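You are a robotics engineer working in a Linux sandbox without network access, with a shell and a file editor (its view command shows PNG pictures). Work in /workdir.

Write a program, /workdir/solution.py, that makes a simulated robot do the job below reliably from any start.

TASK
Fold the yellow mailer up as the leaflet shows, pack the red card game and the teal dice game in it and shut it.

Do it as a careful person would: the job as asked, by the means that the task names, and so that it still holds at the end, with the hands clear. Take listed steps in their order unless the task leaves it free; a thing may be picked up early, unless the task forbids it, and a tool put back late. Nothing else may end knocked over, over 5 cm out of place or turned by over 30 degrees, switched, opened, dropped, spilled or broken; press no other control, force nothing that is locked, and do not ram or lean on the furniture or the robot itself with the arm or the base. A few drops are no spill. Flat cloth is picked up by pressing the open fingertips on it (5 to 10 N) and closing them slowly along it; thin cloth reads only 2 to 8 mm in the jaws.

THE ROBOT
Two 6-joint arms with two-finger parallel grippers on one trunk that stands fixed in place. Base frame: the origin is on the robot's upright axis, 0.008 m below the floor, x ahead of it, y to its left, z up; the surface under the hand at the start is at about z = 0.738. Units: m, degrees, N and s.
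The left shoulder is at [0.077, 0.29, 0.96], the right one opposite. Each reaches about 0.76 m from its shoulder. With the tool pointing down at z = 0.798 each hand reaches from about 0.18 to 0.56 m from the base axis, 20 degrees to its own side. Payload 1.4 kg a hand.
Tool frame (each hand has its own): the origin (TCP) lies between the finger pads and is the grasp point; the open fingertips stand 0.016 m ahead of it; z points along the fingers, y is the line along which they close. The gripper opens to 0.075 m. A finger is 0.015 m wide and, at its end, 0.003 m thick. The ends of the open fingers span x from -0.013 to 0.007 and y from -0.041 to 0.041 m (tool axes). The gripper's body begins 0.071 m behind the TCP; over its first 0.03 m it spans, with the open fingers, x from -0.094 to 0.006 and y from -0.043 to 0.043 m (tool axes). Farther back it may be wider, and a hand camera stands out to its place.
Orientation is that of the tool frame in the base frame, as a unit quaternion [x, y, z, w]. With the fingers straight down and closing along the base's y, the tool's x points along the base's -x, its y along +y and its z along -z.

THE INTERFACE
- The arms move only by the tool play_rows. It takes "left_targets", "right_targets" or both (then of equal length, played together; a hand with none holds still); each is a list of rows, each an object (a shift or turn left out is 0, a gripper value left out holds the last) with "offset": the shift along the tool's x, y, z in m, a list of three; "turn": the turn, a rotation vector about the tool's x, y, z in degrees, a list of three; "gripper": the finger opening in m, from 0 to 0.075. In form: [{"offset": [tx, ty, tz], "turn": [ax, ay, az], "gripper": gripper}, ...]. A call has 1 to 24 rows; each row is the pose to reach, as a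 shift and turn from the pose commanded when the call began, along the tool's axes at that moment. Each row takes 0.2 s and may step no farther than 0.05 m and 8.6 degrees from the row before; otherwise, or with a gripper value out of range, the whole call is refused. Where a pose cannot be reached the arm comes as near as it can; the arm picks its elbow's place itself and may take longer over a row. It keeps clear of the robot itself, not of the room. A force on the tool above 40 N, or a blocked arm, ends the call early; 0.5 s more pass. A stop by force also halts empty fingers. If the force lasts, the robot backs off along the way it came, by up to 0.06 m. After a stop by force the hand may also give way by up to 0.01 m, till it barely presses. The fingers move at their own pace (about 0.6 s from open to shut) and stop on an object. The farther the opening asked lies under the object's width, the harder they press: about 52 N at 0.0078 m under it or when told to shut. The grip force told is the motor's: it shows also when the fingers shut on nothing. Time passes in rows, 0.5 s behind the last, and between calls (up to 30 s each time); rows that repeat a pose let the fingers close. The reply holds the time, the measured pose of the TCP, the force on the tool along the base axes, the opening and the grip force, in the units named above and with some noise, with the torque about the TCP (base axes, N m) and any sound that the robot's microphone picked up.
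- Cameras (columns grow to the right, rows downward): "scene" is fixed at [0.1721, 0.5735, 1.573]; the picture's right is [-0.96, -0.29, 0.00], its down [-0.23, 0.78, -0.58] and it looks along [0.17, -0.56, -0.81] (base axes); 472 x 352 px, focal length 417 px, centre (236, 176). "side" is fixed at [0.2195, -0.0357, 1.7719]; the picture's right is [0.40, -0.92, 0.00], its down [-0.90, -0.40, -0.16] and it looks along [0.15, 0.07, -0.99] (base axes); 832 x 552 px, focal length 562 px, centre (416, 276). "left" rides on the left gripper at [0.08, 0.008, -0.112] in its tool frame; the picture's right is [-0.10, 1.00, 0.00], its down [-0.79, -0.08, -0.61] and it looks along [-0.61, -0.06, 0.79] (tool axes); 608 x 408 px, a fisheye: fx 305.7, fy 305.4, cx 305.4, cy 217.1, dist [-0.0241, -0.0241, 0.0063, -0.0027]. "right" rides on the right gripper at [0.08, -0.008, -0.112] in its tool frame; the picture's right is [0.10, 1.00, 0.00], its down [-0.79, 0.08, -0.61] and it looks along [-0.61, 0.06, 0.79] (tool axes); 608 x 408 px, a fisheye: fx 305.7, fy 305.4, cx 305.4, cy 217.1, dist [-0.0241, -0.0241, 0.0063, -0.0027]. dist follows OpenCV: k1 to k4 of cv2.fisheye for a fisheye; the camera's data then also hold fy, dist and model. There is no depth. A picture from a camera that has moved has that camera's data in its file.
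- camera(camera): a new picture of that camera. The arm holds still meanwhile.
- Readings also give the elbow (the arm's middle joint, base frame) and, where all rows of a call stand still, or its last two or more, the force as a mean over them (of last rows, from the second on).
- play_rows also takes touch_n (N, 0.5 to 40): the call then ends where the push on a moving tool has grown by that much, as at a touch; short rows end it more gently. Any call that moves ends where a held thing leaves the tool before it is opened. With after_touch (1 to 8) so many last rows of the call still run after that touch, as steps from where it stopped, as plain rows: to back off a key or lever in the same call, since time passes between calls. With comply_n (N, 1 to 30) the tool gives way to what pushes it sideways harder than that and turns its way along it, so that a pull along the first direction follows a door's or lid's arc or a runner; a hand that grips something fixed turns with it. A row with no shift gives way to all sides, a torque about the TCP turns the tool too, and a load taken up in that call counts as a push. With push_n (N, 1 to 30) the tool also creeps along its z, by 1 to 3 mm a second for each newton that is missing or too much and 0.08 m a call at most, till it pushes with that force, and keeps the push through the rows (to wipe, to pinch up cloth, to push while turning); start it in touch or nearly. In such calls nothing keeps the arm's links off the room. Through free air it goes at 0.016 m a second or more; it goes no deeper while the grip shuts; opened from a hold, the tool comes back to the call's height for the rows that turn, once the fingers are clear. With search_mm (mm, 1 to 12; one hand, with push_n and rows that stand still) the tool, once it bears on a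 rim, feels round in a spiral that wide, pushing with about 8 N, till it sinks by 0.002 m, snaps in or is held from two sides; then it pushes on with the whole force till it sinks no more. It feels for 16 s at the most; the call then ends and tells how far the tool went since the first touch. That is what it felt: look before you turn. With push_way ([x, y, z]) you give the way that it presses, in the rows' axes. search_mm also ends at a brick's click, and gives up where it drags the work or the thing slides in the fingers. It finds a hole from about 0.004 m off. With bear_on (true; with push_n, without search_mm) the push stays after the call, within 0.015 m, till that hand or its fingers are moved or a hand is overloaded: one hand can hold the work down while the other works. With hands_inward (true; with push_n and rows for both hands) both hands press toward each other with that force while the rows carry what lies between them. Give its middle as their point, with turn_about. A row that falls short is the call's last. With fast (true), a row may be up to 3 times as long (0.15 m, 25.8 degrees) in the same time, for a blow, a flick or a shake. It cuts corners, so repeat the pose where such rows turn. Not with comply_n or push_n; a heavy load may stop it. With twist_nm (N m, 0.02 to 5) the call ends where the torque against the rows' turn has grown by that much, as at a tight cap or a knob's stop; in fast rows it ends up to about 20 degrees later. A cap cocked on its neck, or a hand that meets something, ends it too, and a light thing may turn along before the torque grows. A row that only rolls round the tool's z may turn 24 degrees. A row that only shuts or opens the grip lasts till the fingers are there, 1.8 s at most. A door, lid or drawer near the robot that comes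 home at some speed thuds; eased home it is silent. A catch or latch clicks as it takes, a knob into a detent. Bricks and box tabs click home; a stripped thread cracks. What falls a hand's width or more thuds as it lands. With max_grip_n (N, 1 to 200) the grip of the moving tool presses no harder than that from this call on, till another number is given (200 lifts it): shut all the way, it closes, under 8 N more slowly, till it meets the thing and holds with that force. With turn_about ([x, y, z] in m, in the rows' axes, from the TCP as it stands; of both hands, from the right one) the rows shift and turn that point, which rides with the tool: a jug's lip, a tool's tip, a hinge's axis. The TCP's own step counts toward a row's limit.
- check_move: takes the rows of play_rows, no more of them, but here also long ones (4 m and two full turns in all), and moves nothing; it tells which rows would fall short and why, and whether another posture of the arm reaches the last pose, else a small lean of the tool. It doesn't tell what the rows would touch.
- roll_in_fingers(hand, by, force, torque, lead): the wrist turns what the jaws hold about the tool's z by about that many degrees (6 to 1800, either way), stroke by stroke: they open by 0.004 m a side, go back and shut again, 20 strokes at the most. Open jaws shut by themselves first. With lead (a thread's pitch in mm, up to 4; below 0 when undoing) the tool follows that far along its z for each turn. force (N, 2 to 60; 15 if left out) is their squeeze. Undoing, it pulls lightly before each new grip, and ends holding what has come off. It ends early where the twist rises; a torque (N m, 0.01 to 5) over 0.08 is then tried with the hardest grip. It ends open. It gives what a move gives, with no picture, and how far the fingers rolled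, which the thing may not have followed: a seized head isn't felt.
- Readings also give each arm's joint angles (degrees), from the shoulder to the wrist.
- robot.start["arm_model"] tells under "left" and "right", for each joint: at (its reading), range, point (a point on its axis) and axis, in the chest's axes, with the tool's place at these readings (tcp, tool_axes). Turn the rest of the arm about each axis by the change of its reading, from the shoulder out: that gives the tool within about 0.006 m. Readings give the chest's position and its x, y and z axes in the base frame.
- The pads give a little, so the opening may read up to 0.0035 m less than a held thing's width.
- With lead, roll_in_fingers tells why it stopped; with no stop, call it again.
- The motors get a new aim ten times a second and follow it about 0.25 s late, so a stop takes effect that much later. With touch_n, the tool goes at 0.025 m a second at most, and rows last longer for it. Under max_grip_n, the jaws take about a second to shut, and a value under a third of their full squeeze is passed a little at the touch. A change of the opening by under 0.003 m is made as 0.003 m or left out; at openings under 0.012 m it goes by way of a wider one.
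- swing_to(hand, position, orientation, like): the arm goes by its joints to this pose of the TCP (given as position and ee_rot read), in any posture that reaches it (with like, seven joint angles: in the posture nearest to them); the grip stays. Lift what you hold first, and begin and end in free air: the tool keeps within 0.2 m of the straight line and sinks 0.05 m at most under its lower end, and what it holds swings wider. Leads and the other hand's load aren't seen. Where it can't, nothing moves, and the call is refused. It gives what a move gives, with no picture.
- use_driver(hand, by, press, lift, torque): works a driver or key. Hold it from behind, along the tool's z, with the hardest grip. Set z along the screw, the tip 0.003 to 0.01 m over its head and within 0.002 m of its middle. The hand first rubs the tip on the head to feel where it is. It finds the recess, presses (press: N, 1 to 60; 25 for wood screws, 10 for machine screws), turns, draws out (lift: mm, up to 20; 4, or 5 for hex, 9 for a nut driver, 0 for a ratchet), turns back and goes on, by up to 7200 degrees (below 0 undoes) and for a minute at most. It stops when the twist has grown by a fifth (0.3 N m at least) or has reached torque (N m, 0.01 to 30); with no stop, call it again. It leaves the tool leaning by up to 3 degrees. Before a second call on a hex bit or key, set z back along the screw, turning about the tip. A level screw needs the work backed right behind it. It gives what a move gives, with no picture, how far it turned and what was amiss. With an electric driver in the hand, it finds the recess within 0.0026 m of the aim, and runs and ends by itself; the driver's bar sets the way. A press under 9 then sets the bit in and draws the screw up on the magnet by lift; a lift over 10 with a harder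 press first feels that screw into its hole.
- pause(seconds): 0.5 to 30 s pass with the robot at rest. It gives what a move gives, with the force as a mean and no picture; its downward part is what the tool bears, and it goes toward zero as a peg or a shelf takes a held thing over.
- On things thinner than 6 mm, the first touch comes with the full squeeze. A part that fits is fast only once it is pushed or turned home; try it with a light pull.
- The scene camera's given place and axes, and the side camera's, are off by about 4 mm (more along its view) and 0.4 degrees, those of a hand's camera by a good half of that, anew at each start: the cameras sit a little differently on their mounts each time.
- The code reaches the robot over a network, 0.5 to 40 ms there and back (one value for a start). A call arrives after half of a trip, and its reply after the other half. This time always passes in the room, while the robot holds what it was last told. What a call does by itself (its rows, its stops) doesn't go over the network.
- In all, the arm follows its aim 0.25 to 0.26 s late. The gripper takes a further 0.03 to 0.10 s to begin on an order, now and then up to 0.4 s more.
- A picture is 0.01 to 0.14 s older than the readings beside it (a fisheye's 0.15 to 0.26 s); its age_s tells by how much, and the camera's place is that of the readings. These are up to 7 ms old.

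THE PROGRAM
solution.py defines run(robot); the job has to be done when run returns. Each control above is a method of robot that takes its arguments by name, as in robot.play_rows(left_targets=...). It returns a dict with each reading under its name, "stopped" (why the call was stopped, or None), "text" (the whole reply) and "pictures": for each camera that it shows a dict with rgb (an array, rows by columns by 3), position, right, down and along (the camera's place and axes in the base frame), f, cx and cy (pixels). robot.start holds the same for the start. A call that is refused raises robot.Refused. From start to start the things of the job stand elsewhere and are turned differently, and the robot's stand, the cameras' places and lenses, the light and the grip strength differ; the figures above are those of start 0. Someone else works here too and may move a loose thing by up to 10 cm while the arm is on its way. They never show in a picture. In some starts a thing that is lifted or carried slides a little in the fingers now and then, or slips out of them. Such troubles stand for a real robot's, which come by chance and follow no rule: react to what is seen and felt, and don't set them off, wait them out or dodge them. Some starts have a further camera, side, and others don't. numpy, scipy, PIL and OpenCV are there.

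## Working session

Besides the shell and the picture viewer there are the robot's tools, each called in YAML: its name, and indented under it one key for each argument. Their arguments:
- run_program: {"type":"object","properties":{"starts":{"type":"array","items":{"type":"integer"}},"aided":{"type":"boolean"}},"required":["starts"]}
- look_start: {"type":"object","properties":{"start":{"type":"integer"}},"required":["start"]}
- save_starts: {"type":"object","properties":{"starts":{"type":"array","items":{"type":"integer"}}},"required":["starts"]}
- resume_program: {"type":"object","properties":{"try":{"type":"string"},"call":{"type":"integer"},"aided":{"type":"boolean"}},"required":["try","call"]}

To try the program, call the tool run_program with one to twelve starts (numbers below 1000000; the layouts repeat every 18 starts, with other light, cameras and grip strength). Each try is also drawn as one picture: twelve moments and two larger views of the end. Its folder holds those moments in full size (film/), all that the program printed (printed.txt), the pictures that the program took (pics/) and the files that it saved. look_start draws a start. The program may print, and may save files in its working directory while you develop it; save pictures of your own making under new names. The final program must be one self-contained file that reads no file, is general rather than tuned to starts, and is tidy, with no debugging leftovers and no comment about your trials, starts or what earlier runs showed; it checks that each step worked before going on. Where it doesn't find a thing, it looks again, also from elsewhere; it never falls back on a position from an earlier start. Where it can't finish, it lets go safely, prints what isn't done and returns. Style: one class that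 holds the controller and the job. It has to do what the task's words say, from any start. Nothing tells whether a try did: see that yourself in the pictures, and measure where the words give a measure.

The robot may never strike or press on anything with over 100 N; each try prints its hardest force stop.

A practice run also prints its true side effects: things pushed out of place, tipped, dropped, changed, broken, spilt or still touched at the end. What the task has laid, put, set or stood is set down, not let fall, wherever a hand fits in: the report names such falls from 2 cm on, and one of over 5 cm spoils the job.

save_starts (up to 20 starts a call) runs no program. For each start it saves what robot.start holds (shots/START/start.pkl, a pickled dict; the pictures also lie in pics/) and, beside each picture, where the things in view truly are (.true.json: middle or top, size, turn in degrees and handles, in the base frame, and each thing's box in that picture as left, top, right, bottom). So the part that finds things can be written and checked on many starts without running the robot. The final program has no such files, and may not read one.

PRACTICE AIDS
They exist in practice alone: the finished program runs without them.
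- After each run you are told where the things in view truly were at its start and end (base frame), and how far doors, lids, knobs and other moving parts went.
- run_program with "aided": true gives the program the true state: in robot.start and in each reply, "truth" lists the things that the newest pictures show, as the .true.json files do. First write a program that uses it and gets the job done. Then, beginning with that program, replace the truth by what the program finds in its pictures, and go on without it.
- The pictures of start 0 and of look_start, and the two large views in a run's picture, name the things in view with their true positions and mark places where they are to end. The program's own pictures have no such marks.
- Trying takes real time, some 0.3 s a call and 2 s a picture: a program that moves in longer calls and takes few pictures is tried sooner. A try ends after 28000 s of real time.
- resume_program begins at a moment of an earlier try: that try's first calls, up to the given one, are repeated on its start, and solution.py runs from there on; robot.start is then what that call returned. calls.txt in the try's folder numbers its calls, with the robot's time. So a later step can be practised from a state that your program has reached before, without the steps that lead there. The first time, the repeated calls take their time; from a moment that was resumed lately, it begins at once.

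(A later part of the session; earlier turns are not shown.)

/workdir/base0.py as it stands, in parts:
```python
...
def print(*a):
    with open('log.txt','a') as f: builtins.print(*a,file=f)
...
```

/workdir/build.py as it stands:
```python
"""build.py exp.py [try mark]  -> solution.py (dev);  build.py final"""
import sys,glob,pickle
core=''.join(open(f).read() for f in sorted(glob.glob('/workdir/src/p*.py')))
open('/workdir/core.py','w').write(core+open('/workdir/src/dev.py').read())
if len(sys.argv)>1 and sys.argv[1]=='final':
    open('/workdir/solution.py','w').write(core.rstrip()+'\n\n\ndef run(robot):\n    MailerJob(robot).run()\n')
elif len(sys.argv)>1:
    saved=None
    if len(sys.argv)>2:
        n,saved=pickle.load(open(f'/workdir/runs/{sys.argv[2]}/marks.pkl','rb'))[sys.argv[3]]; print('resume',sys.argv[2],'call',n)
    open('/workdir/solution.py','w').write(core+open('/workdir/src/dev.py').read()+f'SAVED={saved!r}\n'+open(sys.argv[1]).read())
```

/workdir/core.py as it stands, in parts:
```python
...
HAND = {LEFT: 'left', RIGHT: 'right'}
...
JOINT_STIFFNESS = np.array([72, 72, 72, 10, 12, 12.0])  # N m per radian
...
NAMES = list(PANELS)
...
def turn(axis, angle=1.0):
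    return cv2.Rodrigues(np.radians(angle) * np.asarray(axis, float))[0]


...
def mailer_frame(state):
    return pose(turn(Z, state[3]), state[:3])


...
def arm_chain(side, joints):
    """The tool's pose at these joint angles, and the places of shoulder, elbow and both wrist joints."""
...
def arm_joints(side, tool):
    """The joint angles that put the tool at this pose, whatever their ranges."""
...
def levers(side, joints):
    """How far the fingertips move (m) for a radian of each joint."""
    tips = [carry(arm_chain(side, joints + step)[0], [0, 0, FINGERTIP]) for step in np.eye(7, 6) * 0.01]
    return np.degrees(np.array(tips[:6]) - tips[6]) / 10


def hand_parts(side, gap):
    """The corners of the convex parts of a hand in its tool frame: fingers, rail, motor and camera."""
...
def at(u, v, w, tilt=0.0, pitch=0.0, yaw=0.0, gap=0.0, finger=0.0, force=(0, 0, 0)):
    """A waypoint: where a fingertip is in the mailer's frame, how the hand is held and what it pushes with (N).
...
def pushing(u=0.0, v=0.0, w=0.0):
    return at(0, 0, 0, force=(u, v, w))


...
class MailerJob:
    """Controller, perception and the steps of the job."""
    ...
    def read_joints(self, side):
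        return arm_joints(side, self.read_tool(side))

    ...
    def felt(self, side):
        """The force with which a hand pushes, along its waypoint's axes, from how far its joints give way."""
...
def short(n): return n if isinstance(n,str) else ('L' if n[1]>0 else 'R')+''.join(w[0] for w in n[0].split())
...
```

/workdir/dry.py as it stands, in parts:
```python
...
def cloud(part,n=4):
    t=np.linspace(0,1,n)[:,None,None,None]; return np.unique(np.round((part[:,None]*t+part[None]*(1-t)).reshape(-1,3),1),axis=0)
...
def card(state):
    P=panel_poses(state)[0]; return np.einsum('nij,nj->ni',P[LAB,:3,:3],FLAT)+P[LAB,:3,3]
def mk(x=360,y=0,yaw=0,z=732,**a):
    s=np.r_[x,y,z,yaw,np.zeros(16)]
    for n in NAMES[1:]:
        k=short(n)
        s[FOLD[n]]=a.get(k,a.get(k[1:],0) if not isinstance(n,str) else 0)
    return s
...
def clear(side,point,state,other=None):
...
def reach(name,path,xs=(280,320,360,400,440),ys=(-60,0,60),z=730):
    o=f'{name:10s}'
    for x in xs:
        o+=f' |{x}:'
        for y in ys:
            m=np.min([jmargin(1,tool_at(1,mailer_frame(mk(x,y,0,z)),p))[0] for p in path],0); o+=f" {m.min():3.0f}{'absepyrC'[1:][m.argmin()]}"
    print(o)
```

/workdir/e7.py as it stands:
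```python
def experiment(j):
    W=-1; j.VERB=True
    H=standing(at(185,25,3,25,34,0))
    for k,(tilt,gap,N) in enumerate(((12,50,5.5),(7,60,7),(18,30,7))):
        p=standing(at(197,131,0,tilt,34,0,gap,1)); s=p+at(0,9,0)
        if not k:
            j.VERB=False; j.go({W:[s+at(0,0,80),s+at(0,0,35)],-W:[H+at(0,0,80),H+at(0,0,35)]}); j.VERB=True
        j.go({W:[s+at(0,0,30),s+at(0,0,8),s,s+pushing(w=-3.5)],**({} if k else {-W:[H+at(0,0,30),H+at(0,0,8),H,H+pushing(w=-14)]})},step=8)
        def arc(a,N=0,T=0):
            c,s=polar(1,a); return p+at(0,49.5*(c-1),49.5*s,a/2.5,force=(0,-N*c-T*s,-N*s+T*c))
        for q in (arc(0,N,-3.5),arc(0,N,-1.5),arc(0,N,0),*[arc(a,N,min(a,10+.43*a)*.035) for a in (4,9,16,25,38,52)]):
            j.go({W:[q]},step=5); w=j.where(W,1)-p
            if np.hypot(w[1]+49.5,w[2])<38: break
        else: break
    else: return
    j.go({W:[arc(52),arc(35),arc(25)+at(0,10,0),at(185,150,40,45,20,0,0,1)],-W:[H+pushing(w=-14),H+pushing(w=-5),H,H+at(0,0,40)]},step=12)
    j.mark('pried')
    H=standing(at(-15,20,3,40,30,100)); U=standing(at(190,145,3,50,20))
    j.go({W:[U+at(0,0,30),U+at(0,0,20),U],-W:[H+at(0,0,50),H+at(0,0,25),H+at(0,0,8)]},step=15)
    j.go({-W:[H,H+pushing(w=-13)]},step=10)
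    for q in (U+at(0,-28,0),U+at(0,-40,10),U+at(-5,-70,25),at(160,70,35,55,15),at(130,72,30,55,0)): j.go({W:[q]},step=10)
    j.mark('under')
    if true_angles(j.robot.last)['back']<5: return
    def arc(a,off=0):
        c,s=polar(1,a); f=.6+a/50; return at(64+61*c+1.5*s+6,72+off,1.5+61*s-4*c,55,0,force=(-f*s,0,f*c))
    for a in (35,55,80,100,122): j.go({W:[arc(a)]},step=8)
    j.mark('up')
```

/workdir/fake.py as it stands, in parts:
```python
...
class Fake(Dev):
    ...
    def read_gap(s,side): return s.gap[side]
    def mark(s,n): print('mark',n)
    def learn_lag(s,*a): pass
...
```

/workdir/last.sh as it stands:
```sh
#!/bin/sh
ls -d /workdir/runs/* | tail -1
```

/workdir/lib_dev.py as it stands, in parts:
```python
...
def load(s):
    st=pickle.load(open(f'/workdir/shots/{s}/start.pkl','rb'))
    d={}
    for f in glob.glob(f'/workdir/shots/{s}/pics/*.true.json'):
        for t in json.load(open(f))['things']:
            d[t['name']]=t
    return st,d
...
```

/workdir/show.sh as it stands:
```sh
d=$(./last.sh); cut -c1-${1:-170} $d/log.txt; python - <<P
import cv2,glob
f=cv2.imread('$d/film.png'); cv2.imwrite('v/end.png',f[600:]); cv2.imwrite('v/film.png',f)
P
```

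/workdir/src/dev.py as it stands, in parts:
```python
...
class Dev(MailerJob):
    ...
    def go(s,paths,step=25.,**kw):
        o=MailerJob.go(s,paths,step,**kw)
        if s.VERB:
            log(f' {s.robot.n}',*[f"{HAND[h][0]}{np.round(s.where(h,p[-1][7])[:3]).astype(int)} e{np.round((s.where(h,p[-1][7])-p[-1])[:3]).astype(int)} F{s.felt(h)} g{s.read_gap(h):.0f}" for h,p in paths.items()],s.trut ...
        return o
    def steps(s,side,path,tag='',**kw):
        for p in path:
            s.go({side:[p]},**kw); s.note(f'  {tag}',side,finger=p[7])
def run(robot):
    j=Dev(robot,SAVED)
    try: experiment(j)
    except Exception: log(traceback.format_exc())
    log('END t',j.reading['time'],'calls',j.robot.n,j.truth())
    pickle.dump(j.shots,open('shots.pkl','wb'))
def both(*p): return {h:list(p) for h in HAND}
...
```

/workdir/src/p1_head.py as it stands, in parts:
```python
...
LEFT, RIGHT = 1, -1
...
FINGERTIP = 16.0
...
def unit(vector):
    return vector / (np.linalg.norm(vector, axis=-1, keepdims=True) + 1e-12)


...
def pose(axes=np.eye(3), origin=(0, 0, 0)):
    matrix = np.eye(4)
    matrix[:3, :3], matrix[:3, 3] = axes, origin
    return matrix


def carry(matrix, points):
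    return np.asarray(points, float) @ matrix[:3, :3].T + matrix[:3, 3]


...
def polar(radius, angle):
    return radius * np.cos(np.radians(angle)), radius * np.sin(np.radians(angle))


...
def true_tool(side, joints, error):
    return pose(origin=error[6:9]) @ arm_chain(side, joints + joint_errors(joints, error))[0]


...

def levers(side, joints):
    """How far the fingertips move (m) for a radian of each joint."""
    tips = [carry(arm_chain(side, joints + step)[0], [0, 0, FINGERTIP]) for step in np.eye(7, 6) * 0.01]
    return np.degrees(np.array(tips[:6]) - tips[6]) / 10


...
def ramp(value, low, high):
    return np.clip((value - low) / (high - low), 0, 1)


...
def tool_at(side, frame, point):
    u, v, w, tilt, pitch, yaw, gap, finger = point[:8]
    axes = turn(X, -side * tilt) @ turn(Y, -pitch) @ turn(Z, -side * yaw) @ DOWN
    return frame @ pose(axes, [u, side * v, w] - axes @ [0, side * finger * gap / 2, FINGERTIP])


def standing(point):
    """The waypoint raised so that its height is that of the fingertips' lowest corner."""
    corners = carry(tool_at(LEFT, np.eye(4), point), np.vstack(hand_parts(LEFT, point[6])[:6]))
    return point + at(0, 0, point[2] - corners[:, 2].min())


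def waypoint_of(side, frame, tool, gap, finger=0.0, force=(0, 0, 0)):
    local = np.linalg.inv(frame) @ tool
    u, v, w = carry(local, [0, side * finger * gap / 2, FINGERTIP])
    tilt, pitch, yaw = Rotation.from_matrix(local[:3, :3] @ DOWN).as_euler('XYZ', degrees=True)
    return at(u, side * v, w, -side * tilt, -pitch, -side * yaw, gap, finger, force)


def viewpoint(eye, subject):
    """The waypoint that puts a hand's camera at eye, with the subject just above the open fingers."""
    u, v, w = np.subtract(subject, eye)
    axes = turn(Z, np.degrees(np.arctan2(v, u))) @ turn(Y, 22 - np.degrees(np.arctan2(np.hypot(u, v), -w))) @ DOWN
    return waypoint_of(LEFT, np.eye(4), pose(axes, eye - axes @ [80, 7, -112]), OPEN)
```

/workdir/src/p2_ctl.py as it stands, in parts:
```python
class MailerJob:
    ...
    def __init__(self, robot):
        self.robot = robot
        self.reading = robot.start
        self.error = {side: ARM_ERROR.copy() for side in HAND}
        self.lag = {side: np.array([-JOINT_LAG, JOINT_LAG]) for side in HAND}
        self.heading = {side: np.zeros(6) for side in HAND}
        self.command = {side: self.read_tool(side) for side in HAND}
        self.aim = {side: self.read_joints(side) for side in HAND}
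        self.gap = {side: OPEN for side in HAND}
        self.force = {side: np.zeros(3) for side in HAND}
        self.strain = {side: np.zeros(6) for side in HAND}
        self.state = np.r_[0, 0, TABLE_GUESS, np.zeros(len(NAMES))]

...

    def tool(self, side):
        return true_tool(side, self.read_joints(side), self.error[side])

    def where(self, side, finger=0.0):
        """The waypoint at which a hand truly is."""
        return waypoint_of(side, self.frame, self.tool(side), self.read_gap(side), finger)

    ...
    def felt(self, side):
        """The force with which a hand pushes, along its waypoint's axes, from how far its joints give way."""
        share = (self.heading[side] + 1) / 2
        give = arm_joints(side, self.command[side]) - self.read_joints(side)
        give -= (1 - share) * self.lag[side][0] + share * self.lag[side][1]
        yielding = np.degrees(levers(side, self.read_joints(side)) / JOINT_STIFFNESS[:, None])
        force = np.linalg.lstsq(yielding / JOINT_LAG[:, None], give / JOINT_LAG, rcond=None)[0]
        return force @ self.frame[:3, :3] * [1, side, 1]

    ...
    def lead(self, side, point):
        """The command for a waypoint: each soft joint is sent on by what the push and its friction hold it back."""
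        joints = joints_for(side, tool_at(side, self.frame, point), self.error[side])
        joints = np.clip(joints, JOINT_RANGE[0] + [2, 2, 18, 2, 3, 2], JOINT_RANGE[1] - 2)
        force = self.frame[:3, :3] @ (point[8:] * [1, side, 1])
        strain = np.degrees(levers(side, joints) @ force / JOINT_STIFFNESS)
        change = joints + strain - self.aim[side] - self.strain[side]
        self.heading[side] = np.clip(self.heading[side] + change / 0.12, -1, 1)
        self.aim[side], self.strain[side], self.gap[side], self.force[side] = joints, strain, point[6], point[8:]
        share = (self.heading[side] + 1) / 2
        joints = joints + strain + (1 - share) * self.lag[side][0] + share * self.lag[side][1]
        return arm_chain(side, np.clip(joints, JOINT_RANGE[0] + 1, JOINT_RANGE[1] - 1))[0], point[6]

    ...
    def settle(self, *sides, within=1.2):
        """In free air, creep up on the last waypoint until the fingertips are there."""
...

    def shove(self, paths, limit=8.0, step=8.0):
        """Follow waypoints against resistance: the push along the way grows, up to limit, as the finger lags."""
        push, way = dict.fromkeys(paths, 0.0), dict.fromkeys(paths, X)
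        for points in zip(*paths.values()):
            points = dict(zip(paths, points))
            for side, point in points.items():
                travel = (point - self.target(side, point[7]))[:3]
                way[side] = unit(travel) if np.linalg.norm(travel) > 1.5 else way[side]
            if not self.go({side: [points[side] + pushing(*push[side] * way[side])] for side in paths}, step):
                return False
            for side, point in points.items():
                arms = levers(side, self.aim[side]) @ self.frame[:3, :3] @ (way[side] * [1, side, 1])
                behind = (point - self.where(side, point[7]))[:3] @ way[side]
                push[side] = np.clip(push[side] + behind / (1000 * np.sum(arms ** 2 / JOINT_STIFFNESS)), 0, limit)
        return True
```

resume_program:
  try: "012_start3"
  call: 36
  aided: true

```text
start 3: the program ran to its end; ended at 74 s after 28 calls; force stops 0; side effects: mailer lid is still touched; picture: runs/032_start3/film.png
truly, at the start (base frame, m): yellow mailer middle [0.369, -0.066, 0.733], turned -104.0 degrees; red card game middle [0.392, 0.307, 0.743], turned 127.0 degrees; yellow mailer inside top [0.372, -0.067, 0.735], turned -104.0 degrees; teal dice game middle [0.482, -0.372, 0.744], turned -94.0 degrees; yellow mailer left front ear middle [0.307, 0.071, 0.733], turned to -0.0 degrees (shut 90.0, open 0.0); yellow mailer right outer wall middle [0.339, -0.186, 0.733], turned to 0.0 degrees (shut 90.0, open 0.0); yellow mailer right wall top middle [0.332, -0.218, 0.733], turned to 0.0 degrees (shut 90.0, open 0.0); yellow mailer left outer wall middle [0.398, 0.053, 0.733], turned to 0.0 degrees (shut 90.0, open 0.0); yellow mailer right back ear middle [0.43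, -0.203, 0.733], turned to 0.0 degrees (shut 90.0, open 0.0); yellow mailer left wall top middle [0.405, 0.085, 0.733], turned to 0.0 degrees (shut 90.0, open 0.0); yellow mailer right inner wall middle [0.324, -0.249, 0.733], turned to 0.0 degrees (shut 90.0, open 0.0); yellow mailer left inner wall middle [0.413, 0.117, 0.733], turned to 0.0 degrees (shut 90.0, open 0.0); yellow mailer right front ear middle [0.251, -0.159, 0.733], turned to -0.0 degrees (shut 90.0, open 0.0); yellow mailer front wall middle [0.278, -0.044, 0.733], turned to 0.0 degrees (shut 90.0, open 0.0); yellow mailer back wall middle [0.46, -0.088, 0.733], turned to -0.0 degrees (shut 90.0, open 0.0); yellow mailer left back ear middle [0.486, 0.027, 0.733], turned to 0.0 degrees (shut 90.0, open 0.0)
truly, at the end (base frame, m): yellow mailer middle [0.381, -0.054, 0.733], turned -103.0 degrees; red card game middle [0.392, 0.307, 0.743], turned 127.0 degrees; yellow mailer inside top [0.385, -0.055, 0.735], turned -103.0 degrees; teal dice game middle [0.482, -0.372, 0.744], turned -94.0 degrees; yellow mailer lid middle [0.562, -0.097, 0.733], turned to 0.0 degrees (shut 90.0, open 0.0); yellow mailer right lid wing middle [0.539, -0.199, 0.733], turned to 0.0 degrees (shut 90.0, open 0.0); yellow mailer left lid wing middle [0.587, 0.003, 0.733], turned to 0.0 degrees (shut 90.0, open 0.0); yellow mailer right back ear middle [0.444, -0.191, 0.733], turned to 0.0 degrees (shut 90.0, open 0.0); yellow mailer back wall middle [0.473, -0.076, 0.733], turned to -0.0 degrees (shut 90.0, open 0.0); yellow mailer tuck flap middle [0.648, -0.118, 0.733], turned to 0.0 degrees (shut 90.0, open 0.0); yellow mailer left back ear middle [0.499, 0.04, 0.733], turned to 0.0 degrees (shut 90.0, open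 0.0); yellow mailer right outer wall middle [0.353, -0.174, 0.733], turned to -0.0 degrees (shut 90.0, open 0.0); yellow mailer right wall top middle [0.345, -0.206, 0.733], turned to -0.0 degrees (shut 90.0, open 0.0); yellow mailer right inner wall middle [0.338, -0.237, 0.733], turned to -0.0 degrees (shut 90.0, open 0.0); yellow mailer left outer wall middle [0.41, 0.065, 0.733], turned to 0.0 degrees (shut 90.0, open 0.0); yellow mailer left wall top middle [0.418, 0.097, 0.733], turned to -0.0 degrees (shut 90.0, open 0.0)
truly, parts that move: yellow mailer left front ear turns from 90 (shut) to 0 (open) degrees: -0 at the start, -0 to -0 on the way, 0 at the end; yellow mailer right outer wall turns from 90 (shut) to 0 (open) degrees: 0 at the start, 0 to 0 on the way, -0 at the end; yellow mailer right wall top turns from 90 (shut) to 0 (open) degrees: 0 at the start, 0 to 0 on the way, -0 at the end; yellow mailer left outer wall turns from 90 (shut) to 0 (open) degrees: 0 at the start, 0 to 0 on the way, 0 at the end; yellow mailer right back ear turns from 90 (shut) to 0 (open) degrees: 0 at the start, 0 to 0 on the way, 0 at the end; yellow mailer left wall top turns from 90 (shut) to 0 (open) degrees: 0 at the start, 0 to 0 on the way, -0 at the end; yellow mailer right inner wall turns from 90 (shut) to 0 (open) degrees: 0 at the start, 0 to 0 on the way, -0 at the end; yellow mailer left inner wall turns from 90 (shut) to 0 (open) degrees: 0 at the start, 0 to 0 on the way, -0 at the end
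```

```bash
cd /workdir && ./show.sh
```

```text
 38 r[196 141 4] e[-1 1 0] F[0.4 -0.4 -4. ] g49 l[179 24 3] e[-6 -1 -5] F[-0.7 0.8 -12.3] g0 M[381 -54 733] -13
 39 r[193 128 4] e[-4 -3 0] F[0.6 -5.1 -4. ] g50 
 40 r[194 128 6] e[-3 -3 2] F[1.1 -5.4 -2.8] g50 
 41 r[194 128 7] e[-3 -3 3] F[1.7 -5.7 -2. ] g50 Rw=1
 42 r[194 128 6] e[-3 -3 -2] F[0.3 -5.1 0.4] g50 Rw=0
 43 r[194 128 7] e[-3 -2 -5] F[-2.3 -3.9 3.7] g50 Rw=1
 44 r[194 128 11] e[-3 -1 -7] F[-1.5 -4.3 2.5] g50 Rw=6
 45 r[194 128 15] e[-3 2 -10] F[-3.2 -3.3 4.1] g50 Rw=11
 46 r[182 102 26] e[-15 -18 -9] F[0.4 -0.8 -0.5] g49 Rw=0
 47 r[195 141 4] e[-2 1 0] F[0.6 -0.3 -4.2] g60 
 48 r[193 127 4] e[-4 -4 1] F[1.4 -6.7 -5. ] g61 
 49 r[193 127 6] e[-4 -4 2] F[1.7 -6.9 -3.5] g61 
 50 r[193 127 6] e[-4 -4 2] F[1.5 -6.8 -1.9] g61 
 51 r[193 127 6] e[-4 -4 -1] F[1. -6.8 -1.3] g61 
 52 r[194 127 6] e[-3 -3 -6] F[-1.3 -5.7 2. ] g61 
 53 r[193 127 11] e[-4 -2 -6] F[-1.2 -5.8 1.7] g61 Rw=6
 54 r[193 127 15] e[-4 1 -10] F[-3. -4.8 3.7] g61 Rw=11
 55 r[178 98 21] e[-19 -22 -13] F[-0.5 -0.3 1. ] g60 Rw=0
 56 r[194 142 4] e[-3 2 0] F[1. -0.8 -5. ] g30 
 57 r[191 128 5] e[-6 -3 1] F[2.2 -7.4 -6.1] g30 
 58 r[192 127 6] e[-5 -4 2] F[2.4 -7.5 -4.4] g30 
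 59 r[192 127 6] e[-5 -4 2] F[2. -7.3 -2.1] g30 
 60 r[192 128 6] e[-5 -3 -2] F[-0.3 -6. 2. ] g30 
 61 r[192 128 6] e[-5 -2 -6] F[-2.2 -4.9 4.2] g30 
 62 r[192 128 9] e[-5 -1 -8] F[-2.2 -4.9 3.4] g30 Rw=4
 63 r[191 128 13] e[-6 2 -12] F[-3.7 -4. 5.1] g30 Rw=9
 64 r[179 103 22] e[-18 -17 -12] F[-1.6 -0.1 1.9] g30 Rw=0
END t 73.7 calls 64 M[381 -54 733] -13
```

```bash
cd /workdir
python - <<'E'
s=open('src/dev.py').read()
s=s.replace("    def steps(s","""    trace=[]
    def play(s,plan,**kw):
        o=MailerJob.play(s,plan,**kw)
        for h in plan: Dev.trace.append(dict(n=s.robot.n,h=h,ok=o,rows=np.array([arm_joints(h,t) for t,_ in plan[h]]),q=s.read_joints(h),aim=s.aim[h].copy(),force=s.force[h].copy(),head=s.heading[h].copy(),tag=s.tag,ft=s.reading[HAND[h]+'_ft_force']))
        return o
    def steps(s""").replace("    pickle.dump(j.shots,","    pickle.dump(Dev.trace,open('trace.pkl','wb')); pickle.dump(j.shots,")
open('src/dev.py','w').write(s)
s=open('e7.py').read()
s=s.replace("    W=-1; j.VERB=True\n","""    W=-1
    for P in (at(150,140,90,15,30,0),at(0,140,90,45,5,60)):
        j.go(both(P)); q={h:arm_joints(h,j.command[h]) for h in HAND}; j.tag='fric'
        for d in (.5,1,1.5,2,2.5,3,3.5,4,3.5,3,2.5,2,1.5,1,.5,0,-.5,-1,1,3,5,3,1,-1,5,-1):
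            j.play({h:[(arm_chain(h,q[h]+d*np.array([-1,-1,1,-1,1,1]))[0],0)] for h in HAND})
    j.tag=''
    j.VERB=True
""").replace("((12,50,5.5),(7,60,7),(18,30,7))","((12,50,8),(12,50,10))").replace("min(a,10+.43*a)*.035) for a in (4,9,16,25,38,52)","min(a/20,1)*3) for a in (8,16,24,32,42,55)").replace("a/2.5,force","a/5,force").replace("arc(0,N,-1.5),","").replace("H+pushing(w=-14)","H+pushing(0,-3,-16)")
s=s.replace("f=.6+a/50","f=4")
open('e7.py','w').write(s)
E
python fake.py e7.py 012_start3 drag; python build.py e7.py 012_start3 drag
```

```text
mark pried
mark under
mark up
resume 012_start3 call 36
```

resume_program:
  try: "012_start3"
  call: 36
  aided: true

```text
start 3: the program ran to its end; ended at 115 s after 72 calls; force stops 0; side effects: mailer is still touched; picture: runs/033_start3/film.png
truly, at the start (base frame, m): yellow mailer middle [0.369, -0.066, 0.733], turned -104.0 degrees; red card game middle [0.392, 0.307, 0.743], turned 127.0 degrees; yellow mailer inside top [0.372, -0.067, 0.735], turned -104.0 degrees; teal dice game middle [0.482, -0.372, 0.744], turned -94.0 degrees; yellow mailer left front ear middle [0.307, 0.071, 0.733], turned to -0.0 degrees (shut 90.0, open 0.0); yellow mailer right outer wall middle [0.339, -0.186, 0.733], turned to 0.0 degrees (shut 90.0, open 0.0); yellow mailer right wall top middle [0.332, -0.218, 0.733], turned to 0.0 degrees (shut 90.0, open 0.0); yellow mailer left outer wall middle [0.398, 0.053, 0.733], turned to 0.0 degrees (shut 90.0, open 0.0); yellow mailer right back ear middle [0.43, -0.203, 0.733], turned to 0.0 degrees (shut 90.0, open 0.0); yellow mailer left wall top middle [0.405, 0.085, 0.733], turned to 0.0 degrees (shut 90.0, open 0.0); yellow mailer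 right inner wall middle [0.324, -0.249, 0.733], turned to 0.0 degrees (shut 90.0, open 0.0); yellow mailer left inner wall middle [0.413, 0.117, 0.733], turned to 0.0 degrees (shut 90.0, open 0.0); yellow mailer right front ear middle [0.251, -0.159, 0.733], turned to -0.0 degrees (shut 90.0, open 0.0); yellow mailer front wall middle [0.278, -0.044, 0.733], turned to 0.0 degrees (shut 90.0, open 0.0); yellow mailer back wall middle [0.46, -0.088, 0.733], turned to -0.0 degrees (shut 90.0, open 0.0); yellow mailer left back ear middle [0.486, 0.027, 0.733], turned to 0.0 degrees (shut 90.0, open 0.0)
truly, at the end (base frame, m): yellow mailer middle [0.388, -0.05, 0.733], turned -97.0 degrees; red card game middle [0.392, 0.307, 0.743], turned 127.0 degrees; yellow mailer inside top [0.392, -0.05, 0.735], turned -97.0 degrees; teal dice game middle [0.482, -0.372, 0.744], turned -94.0 degrees; yellow mailer right back ear middle [0.465, -0.179, 0.733], turned to 0.0 degrees (shut 90.0, open 0.0); yellow mailer right lid wing middle [0.561, -0.175, 0.739], turned to 16.1 degrees (shut 90.0, open 0.0); yellow mailer front wall middle [0.295, -0.039, 0.733], turned to 0.0 degrees (shut 90.0, open 0.0); yellow mailer left outer wall middle [0.403, 0.072, 0.733], turned to 0.1 degrees (shut 90.0, open 0.0); yellow mailer left front ear middle [0.31, 0.079, 0.733], turned to 0.0 degrees (shut 90.0, open 0.0); yellow mailer back wall middle [0.481, -0.061, 0.733], turned to 0.1 degrees (shut 90.0, open 0.0); yellow mailer right outer wall middle [0.373, -0.172, 0.733], turned to 0.0 degrees (shut 90.0, open 0.0); yellow mailer left wall top middle [0.407, 0.105, 0.733], turned to -0.0 degrees (shut 90.0, open 0.0); yellow mailer right wall top middle [0.369, -0.205, 0.733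], turned to 0.0 degrees (shut 90.0, open 0.0); yellow mailer lid middle [0.572, -0.072, 0.733], turned to -0.1 degrees (shut 90.0, open 0.0); yellow mailer left back ear middle [0.494, 0.056, 0.733], turned to 0.0 degrees (shut 90.0, open 0.0); yellow mailer right inner wall middle [0.365, -0.237, 0.733], turned to -0.0 degrees (shut 90.0, open 0.0)
truly, parts that move: yellow mailer left front ear turns from 90 (shut) to 0 (open) degrees: -0 at the start, -0 to -0 on the way, 0 at the end; yellow mailer right outer wall turns from 90 (shut) to 0 (open) degrees: 0 at the start, 0 to 0 on the way, 0 at the end; yellow mailer right wall top turns from 90 (shut) to 0 (open) degrees: 0 at the start, 0 to 0 on the way, 0 at the end; yellow mailer left outer wall turns from 90 (shut) to 0 (open) degrees: 0 at the start, 0 to 0.1 on the way, 0.1 at the end; yellow mailer right back ear turns from 90 (shut) to 0 (open) degrees: 0 at the start, 0 to 0 on the way, 0 at the end; yellow mailer left wall top turns from 90 (shut) to 0 (open) degrees: 0 at the start, 0 to 0 on the way, -0 at the end; yellow mailer right inner wall turns from 90 (shut) to 0 (open) degrees: 0 at the start, 0 to 0 on the way, -0 at the end; yellow mailer left inner wall turns from 90 (shut) to 0 (open) degrees: 0 at the start, 0 to 0 on the way, -0 at the end
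```

```bash
cd /workdir && ./show.sh; cat > t.py <<'E'
import pickle,subprocess,numpy as np
np.set_printoptions(suppress=True,precision=2,linewidth=200)
T=[t for t in pickle.load(open(subprocess.getoutput('./last.sh')+'/trace.pkl','rb')) if t['tag']=='fric' and t['h']==-1]
D=(.5,1,1.5,2,2.5,3,3.5,4,3.5,3,2.5,2,1.5,1,.5,0,-.5,-1,1,3,5,3,1,-1,5,-1); sg=np.array([-1,-1,1,-1,1,1])
for k,d in enumerate(D):
    if k>3: print(d,*[' '.join('%.1f'%x for x in (t['rows'][-1]-t['q'])*sg)+' |' for t in (T[k],T[k+26])])
E
python t.py
```

```text
 92 r[195 141 3] e[-2 1 0] F[0.1 -0.1 -3.4] g50 l[178 23 2] e[-7 -2 -5] F[-0.7 -2.1 -14.2] g0 M[381 -54 733] -13
 93 r[192 127 4] e[-5 -4 0] F[0.6 -7.3 -3.9] g51 
 94 r[193 126 6] e[-4 -5 2] F[1.4 -7.8 -1.3] g51 Rw=1
 95 r[193 127 7] e[-4 -3 -4] F[-0.9 -6.9 2.6] g51 
 96 r[193 126 13] e[-4 -3 -5] F[-1.6 -6.9 3.8] g51 Rw=8
 97 r[193 126 19] e[-4 -1 -5] F[-1.9 -7.1 3.8] g51 Rw=15
 98 r[193 125 21] e[-4 2 -9] F[-3.1 -6.6 4.5] g51 Rw=18
 99 r[192 124 25] e[-5 6 -12] F[-3.6 -6.4 3.7] g51 Rw=23
 100 r[192 123 27] e[-5 13 -17] F[-5.3 -5.6 4.7] g51 Rw=26
 101 r[186 151 41] e[1 1 1] F[0. -0.3 -0.5] g0 l[183 26 39] e[-2 1 -8] F[-1. 0.6 1. ] g0 Rw=7 M[382 -55 733] -13
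== MARK pried call 101 t 102.7 Rw=7 M[382 -55 733] -13
 102 r[189 146 7] e[-1 1 0] F[0.5 -0.5 -0.3] g0 l[-19 22 12] e[-4 2 -4] F[0.8 -0.6 -0.6] g0 
 103 l[-20 21 5] e[-5 1 -3] F[2.6 -1.5 -17. ] g0 
 104 r[196 128 6] e[6 11 -1] F[-0.1 -3. -0.7] g0 Rw=8 M[382 -54 733] -13
 105 r[199 122 8] e[9 17 -8] F[-0.7 -3.8 0.3] g0 Rw=11 M[383 -53 733] -12
 106 r[208 98 27] e[23 23 -4] F[-3. -4.1 1. ] g0 back=2 lid=2 Rw=26 M[388 -50 733] -7
 107 r[182 87 33] e[22 17 -2] F[-3.4 -3.3 0.5] g0 back=3 lid=3 Rw=41
 108 r[131 74 30] e[1 2 0] F[-0.1 -0.9 -0.7] g0 back=0 lid=-0 Rw=16
== MARK under call 108 t 115.3 lid=-0 Rw=16 M[388 -50 733] -7
END t 115.3 calls 108 lid=-0 Rw=16 M[388 -50 733] -7
2.5 0.1 0.9 0.4 0.6 0.6 0.5 | 0.2 0.5 0.4 0.8 0.4 0.3 |
3 0.1 0.9 0.2 0.3 0.4 0.3 | 0.3 0.4 0.4 0.8 0.4 0.4 |
3.5 0.2 0.8 0.2 0.2 0.6 0.6 | 0.1 0.2 0.1 0.5 0.1 0.2 |
4 0.2 0.9 0.7 0.8 0.4 0.4 | 0.1 0.5 0.4 0.5 0.4 0.3 |
3.5 -0.0 0.4 0.0 0.1 -0.0 -0.0 | 0.3 0.4 0.4 0.6 0.3 0.4 |
3 -0.2 0.0 -0.3 0.0 -0.5 -0.4 | 0.2 -0.2 -0.3 0.2 -0.4 -0.2 |
2.5 -0.0 -0.5 -0.8 -0.5 -0.9 -0.6 | -0.2 -0.6 -0.6 -0.1 -0.5 -0.4 |
2 -0.1 -0.8 -0.9 -0.5 -0.6 -0.5 | 0.0 -0.9 -0.8 -0.6 -0.9 -0.7 |
1.5 -0.2 -0.8 -0.8 -0.6 -0.3 -0.4 | -0.1 -0.7 -0.7 -0.7 -0.8 -0.8 |
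1 -0.2 -0.6 -0.4 -0.3 -0.2 -0.5 | -0.1 -0.5 -0.5 -0.5 -0.7 -0.4 |
0.5 -0.2 -0.5 -0.2 -0.0 -0.4 -0.3 | -0.1 -0.7 -0.6 -0.4 -0.7 -0.5 |
0 -0.3 -0.8 -0.6 -0.1 -0.4 -0.7 | -0.1 -0.7 -0.7 -0.5 -0.7 -0.8 |
-0.5 -0.2 -0.9 -0.9 -0.6 -0.4 -0.2 | -0.1 -0.8 -0.9 -0.6 -0.9 -0.8 |
-1 -0.2 -0.8 -0.7 -0.4 -0.5 -0.4 | -0.1 -0.6 -0.5 -0.2 -0.7 -0.3 |
1 0.2 0.8 0.1 0.5 0.4 0.2 | -0.0 -0.7 -0.6 -0.4 -0.9 -0.7 |
3 0.2 0.7 0.4 0.7 0.3 0.6 | 0.4 0.5 0.1 0.2 0.1 0.2 |
5 0.4 0.8 0.5 0.9 -0.1 0.2 | 0.3 0.5 0.5 0.9 0.4 0.5 |
3 -0.2 -0.9 -0.5 0.1 -0.4 -0.6 | 0.4 0.4 0.2 0.4 0.1 0.2 |
1 -0.0 -0.8 -0.5 -0.3 -0.5 -0.4 | -0.4 -0.6 -0.6 -0.4 -0.4 -0.3 |
-1 -0.1 -0.9 -0.7 -0.3 -0.3 -0.3 | -0.1 -0.7 -0.6 -0.6 -0.8 -0.5 |
5 0.2 0.6 0.3 0.7 0.5 0.2 | -0.5 -0.6 -0.5 -0.3 -0.4 -0.2 |
-1 -0.1 -0.9 -0.7 -0.2 -0.4 -0.6 | 0.3 0.2 0.4 0.9 0.3 0.5 |
```

```bash
cd /workdir && cat > t.py <<'E'
from core import *
import subprocess
np.set_printoptions(suppress=True,precision=1,linewidth=200)
T=[t for t in pickle.load(open(subprocess.getoutput('./last.sh')+'/trace.pkl','rb')) if t['n']>=91 and t['h']==-1]
q0=None
for t in T[:13]:
    g=t['rows'][-1]-t['q']; Yi=np.degrees(levers(-1,t['q'])/JOINT_STIFFNESS[:,None])
    print(t['n'],'dq',t['q']-(t['q'] if q0 is None else q0),'give',g,'h',np.round(t['head']).astype(int),'ft',t['ft']); q0=t['q']
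print(q0); print(np.round((np.degrees(levers(-1,T[8]['q'])/JOINT_STIFFNESS[:,None])@turn(Z,-13)*[1,-1,1]).T,2))
E
python t.py | sed 's/  */ /g'
```

```text
91 dq [0. 0. 0. 0. 0. 0.] give [ 0.3 0.7 0.7 -0.7 0.4 0.2] h [ 1 1 1 -1 1 1] ft [0.1, 0.2, 3.7]
92 dq [ 0.2 5. 1.4 -6.2 0.3 -0.1] give [ 0.1 2.2 1. 2.6 0.2 -0.3] h [1 1 1 1 1 0] ft [0.2, 0.2, 5.5]
93 dq [ 1.4 0.2 -0.7 0.4 -0.7 1. ] give [ 2.8 2. -1.5 -2.2 -5.7 1.7] h [ 1 1 -1 -1 -1 1] ft [-8.9, -9.2, 6.9]
94 dq [ 0.3 -0.1 -0.6 0.8 0.8 -0.1] give [ 2.5 -0.6 -1.7 -5.4 -6.6 2. ] h [ 1 -1 -1 -1 -1 1] ft [-7.6, -8.8, 0.2]
95 dq [-0.4 -0.3 0.5 -0.5 -0.8 0. ] give [ 1.9 -1.6 -0.6 -4.7 -7.4 2.4] h [-1 -1 1 -1 -1 1] ft [4.8, -4.6, -3.8]
96 dq [-0.4 -1.1 0.5 -0. -1. 0.5] give [ 1.9 -1.7 -0.6 -4.6 -7.9 2.5] h [-1 -1 1 -1 -1 1] ft [3.8, -4.8, -5.1]
97 dq [-0.3 -1. 0.3 0.3 -1. 0.5] give [ 2. -1.5 -0.4 -3.8 -8.4 2.6] h [-1 -1 1 1 -1 1] ft [4.2, -5.4, -2.9]
98 dq [-0.3 -0.5 0.3 -0.1 -0.9 0.5] give [ 2. -1.4 -0.2 -2.6 -8.5 2.7] h [-1 -1 1 1 -1 1] ft [4.1, -5.5, -2.6]
99 dq [-0.4 -0.7 0.4 -0.1 -1.3 0.9] give [ 2.2 -1.1 0. -1.2 -8.1 2.6] h [-1 -1 1 1 -1 1] ft [3.7, -6.3, -2.4]
100 dq [-0.1 -0.4 0.3 -0.2 -0.3 0.9] give [ 2. -0.7 0.4 0.5 -8.5 3. ] h [-1 -1 1 1 -1 1] ft [3.4, -6.2, -2.4]
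101 dq [-18.3 5.6 -3.3 4.5 -38. -5.4] give [-0.1 1. -0.7 0.6 -0.6 -0.6] h [-1 1 -1 1 -1 -1] ft [-6.1, 2.2, 1.9]
102 dq [-0.8 8.1 -1.5 -8.1 -4.8 2. ] give [-0.2 0.9 -0.6 -0.8 -0.5 0.6] h [-1 1 -1 -1 -1 1] ft [-4.0, 1.1, 4.1]
104 dq [ 2.8 0.1 0.2 -3.9 3.5 4.2] give [ 1.3 1. -0.4 -0.2 -0.9 0.7] h [ 1 1 0 -1 1 1] ft [-5.4, -2.7, 3.6]
[ -7.8 52.6 104. -13.1 47.4 28.8]
[[-0.2 -0.1 -0.3 -1.2 0.4 -0. ]
 [-0.4 0.1 0.1 0.5 0.8 -0.2]
 [ 0. -0.4 -0.2 -0.7 -0.1 0.1]]
```

```bash
cd /workdir
python - <<'E'
s=open('src/p1_head.py').read()
s=s.replace("TABLE_GUESS","FLEX = 0.09  # how much the links bend, unseen, for each degree that a joint gives way\nTABLE_GUESS",1)
s=s.replace('''def levers(side, joints):
    """How far the fingertips move (m) for a radian of each joint."""
    tips = [carry(arm_chain(side, joints + step)[0], [0, 0, FINGERTIP]) for step in np.eye(7, 6) * 0.01]''','''def levers(side, joints, pad):
    """How far a fingertip, pad mm out from the tool's middle, moves (m) for a radian of each joint."""
    tips = [carry(arm_chain(side, joints + step)[0], [0, side * pad, FINGERTIP]) for step in np.eye(7, 6) * 0.01]''')
s=s.replace('''def viewpoint(''','''def swung(point, pivot, axis, angle, share=1.0):
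    """A waypoint and its force carried round a crease; the hand turns along by this share of the angle."""
    bend = turn(axis, angle)
    axes = turn(axis, share * angle) @ tool_at(LEFT, np.eye(4), point)[:3, :3]
    held = waypoint_of(LEFT, np.eye(4), pose(axes), 0)[3:6]
    return np.r_[pivot + bend @ (point[:3] - pivot), held, point[6:8], bend @ point[8:]]


def viewpoint(''')
open('src/p1_head.py','w').write(s)
s=open('src/p2_ctl.py').read()
s=s.replace("        self.force = {","        self.pad = {side: 0.0 for side in HAND}\n        self.force = {")
s=s.replace('''    def tool(self, side):
        return true_tool(side, self.read_joints(side), self.error[side])
''','''    def give(self, side):
        """How far each joint is held back from its command by more than its own friction."""
        return arm_joints(side, self.command[side]) - self.read_joints(side) - self.friction(side)

    def friction(self, side):
        share = (self.heading[side] + 1) / 2
        return (1 - share) * self.lag[side][0] + share * self.lag[side][1]

    def tool(self, side):
        return true_tool(side, self.read_joints(side) - FLEX * self.give(side), self.error[side])
''')
a=s.index("        share = (self.heading[side] + 1) / 2\n        give ="); b=s.index("        return force @ self.frame")
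s=s[:a]+'''        give = self.give(side)
        doubt = 0.3 + 0.1 * np.abs(give)
        yielding = np.degrees(levers(side, self.read_joints(side), self.pad[side]) / JOINT_STIFFNESS[:, None])
        force = np.linalg.lstsq(yielding / doubt[:, None], give / doubt, rcond=None)[0]
'''+s[b:]
s=s.replace("        strain = np.degrees(levers(side, joints) @ force / JOINT_STIFFNESS)","        self.pad[side] = point[6] * point[7] / 2\n        strain = (1 + FLEX) * np.degrees(levers(side, joints, self.pad[side]) @ force / JOINT_STIFFNESS)")
s=s.replace('''        share = (self.heading[side] + 1) / 2
        joints = joints + strain + (1 - share) * self.lag[side][0] + share * self.lag[side][1]
''','''        joints = joints + strain + self.friction(side)
''')
s=s[:s.index("    def shove(")]+'''    def follow(self, side, path, stride=9.0, limit=4.0):
        """Bend something along a path, a stride at a time; the push grows by up to limit while the finger lags.

        Gives False if the finger stalls or comes off the path.
        """
        marks = np.r_[0, np.cumsum(np.linalg.norm(np.diff(path, axis=0)[:, :3], axis=1))]
        along = np.linspace(0, marks[-1], 200)
        points = np.array([np.interp(along, marks, column) for column in np.transpose(path)]).T
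        ways, push, done = unit(np.gradient(points[:, :3], axis=0)), 0.0, 0.0
        for _ in range(int(1.5 * marks[-1] / stride) + 4):
            goal = np.abs(along - done - stride).argmin()
            self.go({side: [points[goal] + pushing(*push * ways[goal])]}, step=7)
            offsets = self.where(side, points[goal, 7])[:3] - points[:, :3]
            nearest = np.linalg.norm(offsets, axis=1).argmin()
            done = along[nearest] + offsets[nearest] @ ways[nearest]
            if np.linalg.norm(np.cross(offsets[nearest], ways[nearest])) > 16:
                return False
            if done > marks[-1] - 2:
                return True
            push = np.clip(push + 0.1 * (along[goal] - done), -limit, limit)
        return False

    def land(self, points, height=35.0):
        """Lower fingertips gently onto their waypoints, and only then press."""
        unloaded = {side: np.r_[point[:8], 0, 0, 0] for side, point in points.items()}
        self.go({side: [point + at(0, 0, height)] for side, point in unloaded.items()})
        self.go({side: [point + at(0, 0, 7)] for side, point in unloaded.items()}, step=9)
        self.settle(*points, within=2.5)
        self.go({side: [unloaded[side], points[side]] for side in points}, step=8)

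'''
open('src/p2_ctl.py','w').write(s)
s=open('fake.py').read()
s=s.replace("    def mark(","    def give(s,side): return np.zeros(6)\n    def mark(")
open('fake.py','w').write(s)
E
cat > e7.py <<'E'
def unloaded(p): return np.r_[p[:8],0,0,0]
def experiment(j):
    W=-1
    H=standing(at(190,25,3,25,34,0,force=(0,-2,-15))); p=standing(at(197,131.5,0,12,34,0,50,1))
    j.go({W:[p+at(0,9,80)],-W:[unloaded(H)+at(0,0,80)]})
    j.land({W:p+at(0,9,0,force=(0,0,-3.5)),-W:H})
    j.VERB=True
    def arc(a):
        c,s=polar(1,a); return p+at(0,49.5*(c-1),49.5*s,a/4,force=(0,-2.9/max(s,.37),0))
    j.go({W:[arc(0)+pushing(w=-3.5),arc(0)]},step=5)
    if not j.follow(W,[arc(a) for a in range(0,61,5)]): return
    U=standing(at(195,100,3,57,22,0,22,1))
    j.go({W:[unloaded(arc(60)),unloaded(arc(30))+at(0,10,0),U+at(0,45,22)]},step=10)
    j.go({W:[U+at(0,35,5),U]},step=8)
    j.mark('pried'); j.VERB=False
    j.go({-W:[unloaded(H),unloaded(H)+at(0,0,40)]},step=12)
    H=standing(at(-10,20,3,40,30,100,force=(0,0,-17))); j.land({-W:H}); j.VERB=True
    piv=np.array([64,0,1.5])
    def arc(a): return swung(U+pushing(0,-.5,2*min(a/25,1)),piv,-Y,a,.7)
    if not j.follow(W,[arc(a) for a in range(0,81,5)],stride=22): return
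    j.go({W:[unloaded(arc(a)) for a in (80,60,40,32)]+[unloaded(swung(U+at(0,50,28),piv,-Y,32,.7))]},step=15)
    j.mark('half')
    def arc(a,off=0):
        c,s=polar(1,a); f=3.9*ramp(a,28,50); return at(64+58*c+1.5*s+6,72+off,1.5+58*s-4*c,55,0,force=(-f*s,0,f*c))
    j.go({W:[arc(18,90),arc(18)]},step=12)
    j.follow(W,[arc(a) for a in range(18,124,5)],stride=12)
    j.mark('up')
E
python build.py; python fake.py e7.py 012_start3 drag; python build.py e7.py 012_start3 drag; cat > t.py <<'E'
from dry import *
U=standing(at(195,100,3,57,22,0,22,1)); H=standing(at(-10,20,3,40,30,100))
for a in (0,30,55,80): clear(-1,swung(U,np.array([64,0,1.5]),-Y,a,.7),mk(381,-54,-13,back=a,Rw=27),H)
E
python t.py
```

```text
mark pried
call 59 hands 203 at 2/3 margin 4 p [123  94 122  80  38  44  22]
call 60 hands 182 at 2/3 margin 1 p [90 97 96 75 37 40 22]
resume 012_start3 call 36
[195 100   7  57  22   0  22]  tip:-1Rw fin:0Rw body:38Rw cam:33Ri arm:117 low:14/79 other:171 q [ -5  55 104 -23  44  40]
[175 100  72  67  32  21  22]  tip:-1Rw fin:1Rw body:38Rw cam:48Ri arm:118 low:51/127 other:152 q [ -3  42 126 -50  47  37]
[135 100 112  78  37  41  22]  tip:-1Rw fin:0Rw body:39Rw cam:48Ri arm:119 low:51/143 other:141 q [ -1  36 144 -78  50  34]
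[ 82 100 131  92  39  63  22]  tip:-1Rw fin:1Rw body:40Rw cam:32Ri arm:118 low:35/130 other:117 q [   2   44  158 -114   54   29]
```

```bash
cd /workdir && cat > t.py <<'E'
from dry import *
def upper(side,p,st):
    T=tool_at(side,mailer_frame(st),p); P=hand_parts(side,p[6]); P=P[3:6] if side>0 else P[:3]
    d,i=cKDTree(card(st)).query(carry(T,np.vstack([cloud(x,6) for x in P]))); return '%.0f%s'%(d.min()-1.5,short(NAMES[LAB[i[d.argmin()]]]))
for gap,pit in ((40,22),(60,22),(75,22),(60,10)):
  for sh in (0,.3,.5):
    U=standing(at(190,100,3,57,pit,0,gap,1)); o=f'{gap} {pit} {sh}: '
    for a in (0,40,55,70):
        p=swung(U,np.array([64,0,1.5]),-Y,a,sh); st=mk(381,-54,-13,back=a,Rw=27); o+=' '+upper(-1,p,st)
    print(o); reach('',[U,p],xs=(330,370,410),ys=(-60,60))
E
python t.py | paste - - | sed 's/  */ /g'
```

```text
40 22 0: 35Rw 18Rw 9Rw 1Rw	 |330: 47y 36y |370: 46y 37y |410: 45y 37y
40 22 0.3: 35Rw 26Rw 19Rw 13Rw	 |330: 36e 33e |370: 43p 36y |410: 45y 36y
40 22 0.5: 35Rw 30Rw 26Rw 22Rw	 |330: 16p 21p |370: 22p 26p |410: 28p 32p
60 22 0: 53lid 37Rw 27Rw 14lid	 |330: 48y 37y |370: 47y 37y |410: 46y 37y
60 22 0.3: 53lid 44Rw 38Rw 31Rw	 |330: 36e 32e |370: 45p 37y |410: 46y 37y
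60 22 0.5: 53lid 49Rw 45Rw 40Rw	 |330: 17p 21p |370: 23p 27p |410: 29p 32p
75 22 0: 65lid 50lid 36tuck 16tuck	 |330: 48y 37y |370: 47y 37y |410: 46y 37y
75 22 0.3: 65lid 58lid 51lid 42lid	 |330: 36e 32e |370: 46p 37y |410: 46y 37y
75 22 0.5: 65lid 62lid 58lid 53lid	 |330: 18p 22p |370: 24p 27p |410: 29p 32p
60 10 0: 53lid 34Rw 23Rw 9tuck	 |330: 39y 32y |370: 38y 32y |410: 21e 16e
60 10 0.3: 53lid 41Rw 35Rw 27Rw	 |330: 39y 32y |370: 38y 32y |410: 21e 16e
60 10 0.5: 53lid 46Rw 42Rw 37Rw	 |330: 38e 32y |370: 38y 32y |410: 21e 16e
```

```bash
cd /workdir && sed -i 's/57,22,0,22,1/57,20,0,50,1/; s/,\.7)/,.3)/g; s/range(0,81,5)/range(0,76,5)/; s/(80,60,40,32)/(75,60,40,32)/' e7.py && python fake.py e7.py 012_start3 drag; python build.py e7.py 012_start3 drag
```

```text
mark pried
mark half
mark up
resume 012_start3 call 36
```

resume_program:
  try: "012_start3"
  call: 36
  aided: true

```text
start 3: the program ran to its end; ended at 98 s after 39 calls; force stops 0; side effects: mailer is still touched; mailer back is still touched; mailer flap is still touched; picture: runs/034_start3/film.png
truly, at the start (base frame, m): yellow mailer middle [0.369, -0.066, 0.733], turned -104.0 degrees; red card game middle [0.392, 0.307, 0.743], turned 127.0 degrees; yellow mailer inside top [0.372, -0.067, 0.735], turned -104.0 degrees; teal dice game middle [0.482, -0.372, 0.744], turned -94.0 degrees; yellow mailer left front ear middle [0.307, 0.071, 0.733], turned to -0.0 degrees (shut 90.0, open 0.0); yellow mailer right outer wall middle [0.339, -0.186, 0.733], turned to 0.0 degrees (shut 90.0, open 0.0); yellow mailer right wall top middle [0.332, -0.218, 0.733], turned to 0.0 degrees (shut 90.0, open 0.0); yellow mailer left outer wall middle [0.398, 0.053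, 0.733], turned to 0.0 degrees (shut 90.0, open 0.0); yellow mailer right back ear middle [0.43, -0.203, 0.733], turned to 0.0 degrees (shut 90.0, open 0.0); yellow mailer left wall top middle [0.405, 0.085, 0.733], turned to 0.0 degrees (shut 90.0, open 0.0); yellow mailer right inner wall middle [0.324, -0.249, 0.733], turned to 0.0 degrees (shut 90.0, open 0.0); yellow mailer left inner wall middle [0.413, 0.117, 0.733], turned to 0.0 degrees (shut 90.0, open 0.0); yellow mailer right front ear middle [0.251, -0.159, 0.733], turned to -0.0 degrees (shut 90.0, open 0.0); yellow mailer front wall middle [0.278, -0.044, 0.733], turned to 0.0 degrees (shut 90.0, open 0.0); yellow mailer back wall middle [0.46, -0.088, 0.733], turned to -0.0 degrees (shut 90.0, open 0.0); yellow mailer left back ear middle [0.486, 0.027, 0.733], turned to 0.0 degrees (shut 90.0, open 0.0)
truly, at the end (base frame, m): yellow mailer middle [0.379, -0.049, 0.733], turned -103.0 degrees; red card game middle [0.392, 0.307, 0.743], turned 127.0 degrees; yellow mailer inside top [0.383, -0.05, 0.735], turned -103.0 degrees; teal dice game middle [0.482, -0.372, 0.744], turned -94.0 degrees; yellow mailer right back ear middle [0.401, -0.175, 0.757], turned to 1.5 degrees (shut 90.0, open 0.0); yellow mailer right lid wing middle [0.368, -0.153, 0.844], turned to -0.7 degrees (shut 90.0, open 0.0); yellow mailer back wall middle [0.427, -0.06, 0.759], turned to 120.6 degrees (shut 90.0, open 0.0); yellow mailer right outer wall middle [0.352, -0.169, 0.733], turned to 0.0 degrees (shut 90.0, open 0.0); yellow mailer front wall middle [0.288, -0.029, 0.733], turned to 0.0 degrees (shut 90.0, open 0.0); yellow mailer right wall top middle [0.345, -0.201, 0.733], turned to 0.1 degrees (shut 90.0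, open 0.0); yellow mailer left outer wall middle [0.406, 0.071, 0.734], turned to 0.4 degrees (shut 90.0, open 0.0); yellow mailer lid middle [0.391, -0.052, 0.842], turned to -9.6 degrees (shut 90.0, open 0.0); yellow mailer left back ear middle [0.454, 0.056, 0.758], turned to 0.3 degrees (shut 90.0, open 0.0); yellow mailer right inner wall middle [0.338, -0.233, 0.733], turned to -0.0 degrees (shut 90.0, open 0.0); yellow mailer left front ear middle [0.315, 0.087, 0.734], turned to 0.4 degrees (shut 90.0, open 0.0); yellow mailer left lid wing middle [0.413, 0.05, 0.844], turned to 0.1 degrees (shut 90.0, open 0.0)
truly, parts that move: yellow mailer left front ear turns from 90 (shut) to 0 (open) degrees: -0 at the start, -0 to 0.4 on the way, 0.4 at the end; yellow mailer right outer wall turns from 90 (shut) to 0 (open) degrees: 0 at the start, 0 to 0 on the way, 0 at the end; yellow mailer right wall top turns from 90 (shut) to 0 (open) degrees: 0 at the start, 0 to 0.1 on the way, 0.1 at the end; yellow mailer left outer wall turns from 90 (shut) to 0 (open) degrees: 0 at the start, 0 to 0.4 on the way, 0.4 at the end; yellow mailer right back ear turns from 90 (shut) to 0 (open) degrees: 0 at the start, 0 to 15.5 on the way, 1.5 at the end; yellow mailer left wall top turns from 90 (shut) to 0 (open) degrees: 0 at the start, 0 to 0 on the way, 0 at the end; yellow mailer right inner wall turns from 90 (shut) to 0 (open) degrees: 0 at the start, 0 to 0 on the way, -0 at the end; yellow mailer left inner wall turns from 90 (shut) to 0 (open) degrees: 0 at the start, 0 to 0 on the way, -0 at the end
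```

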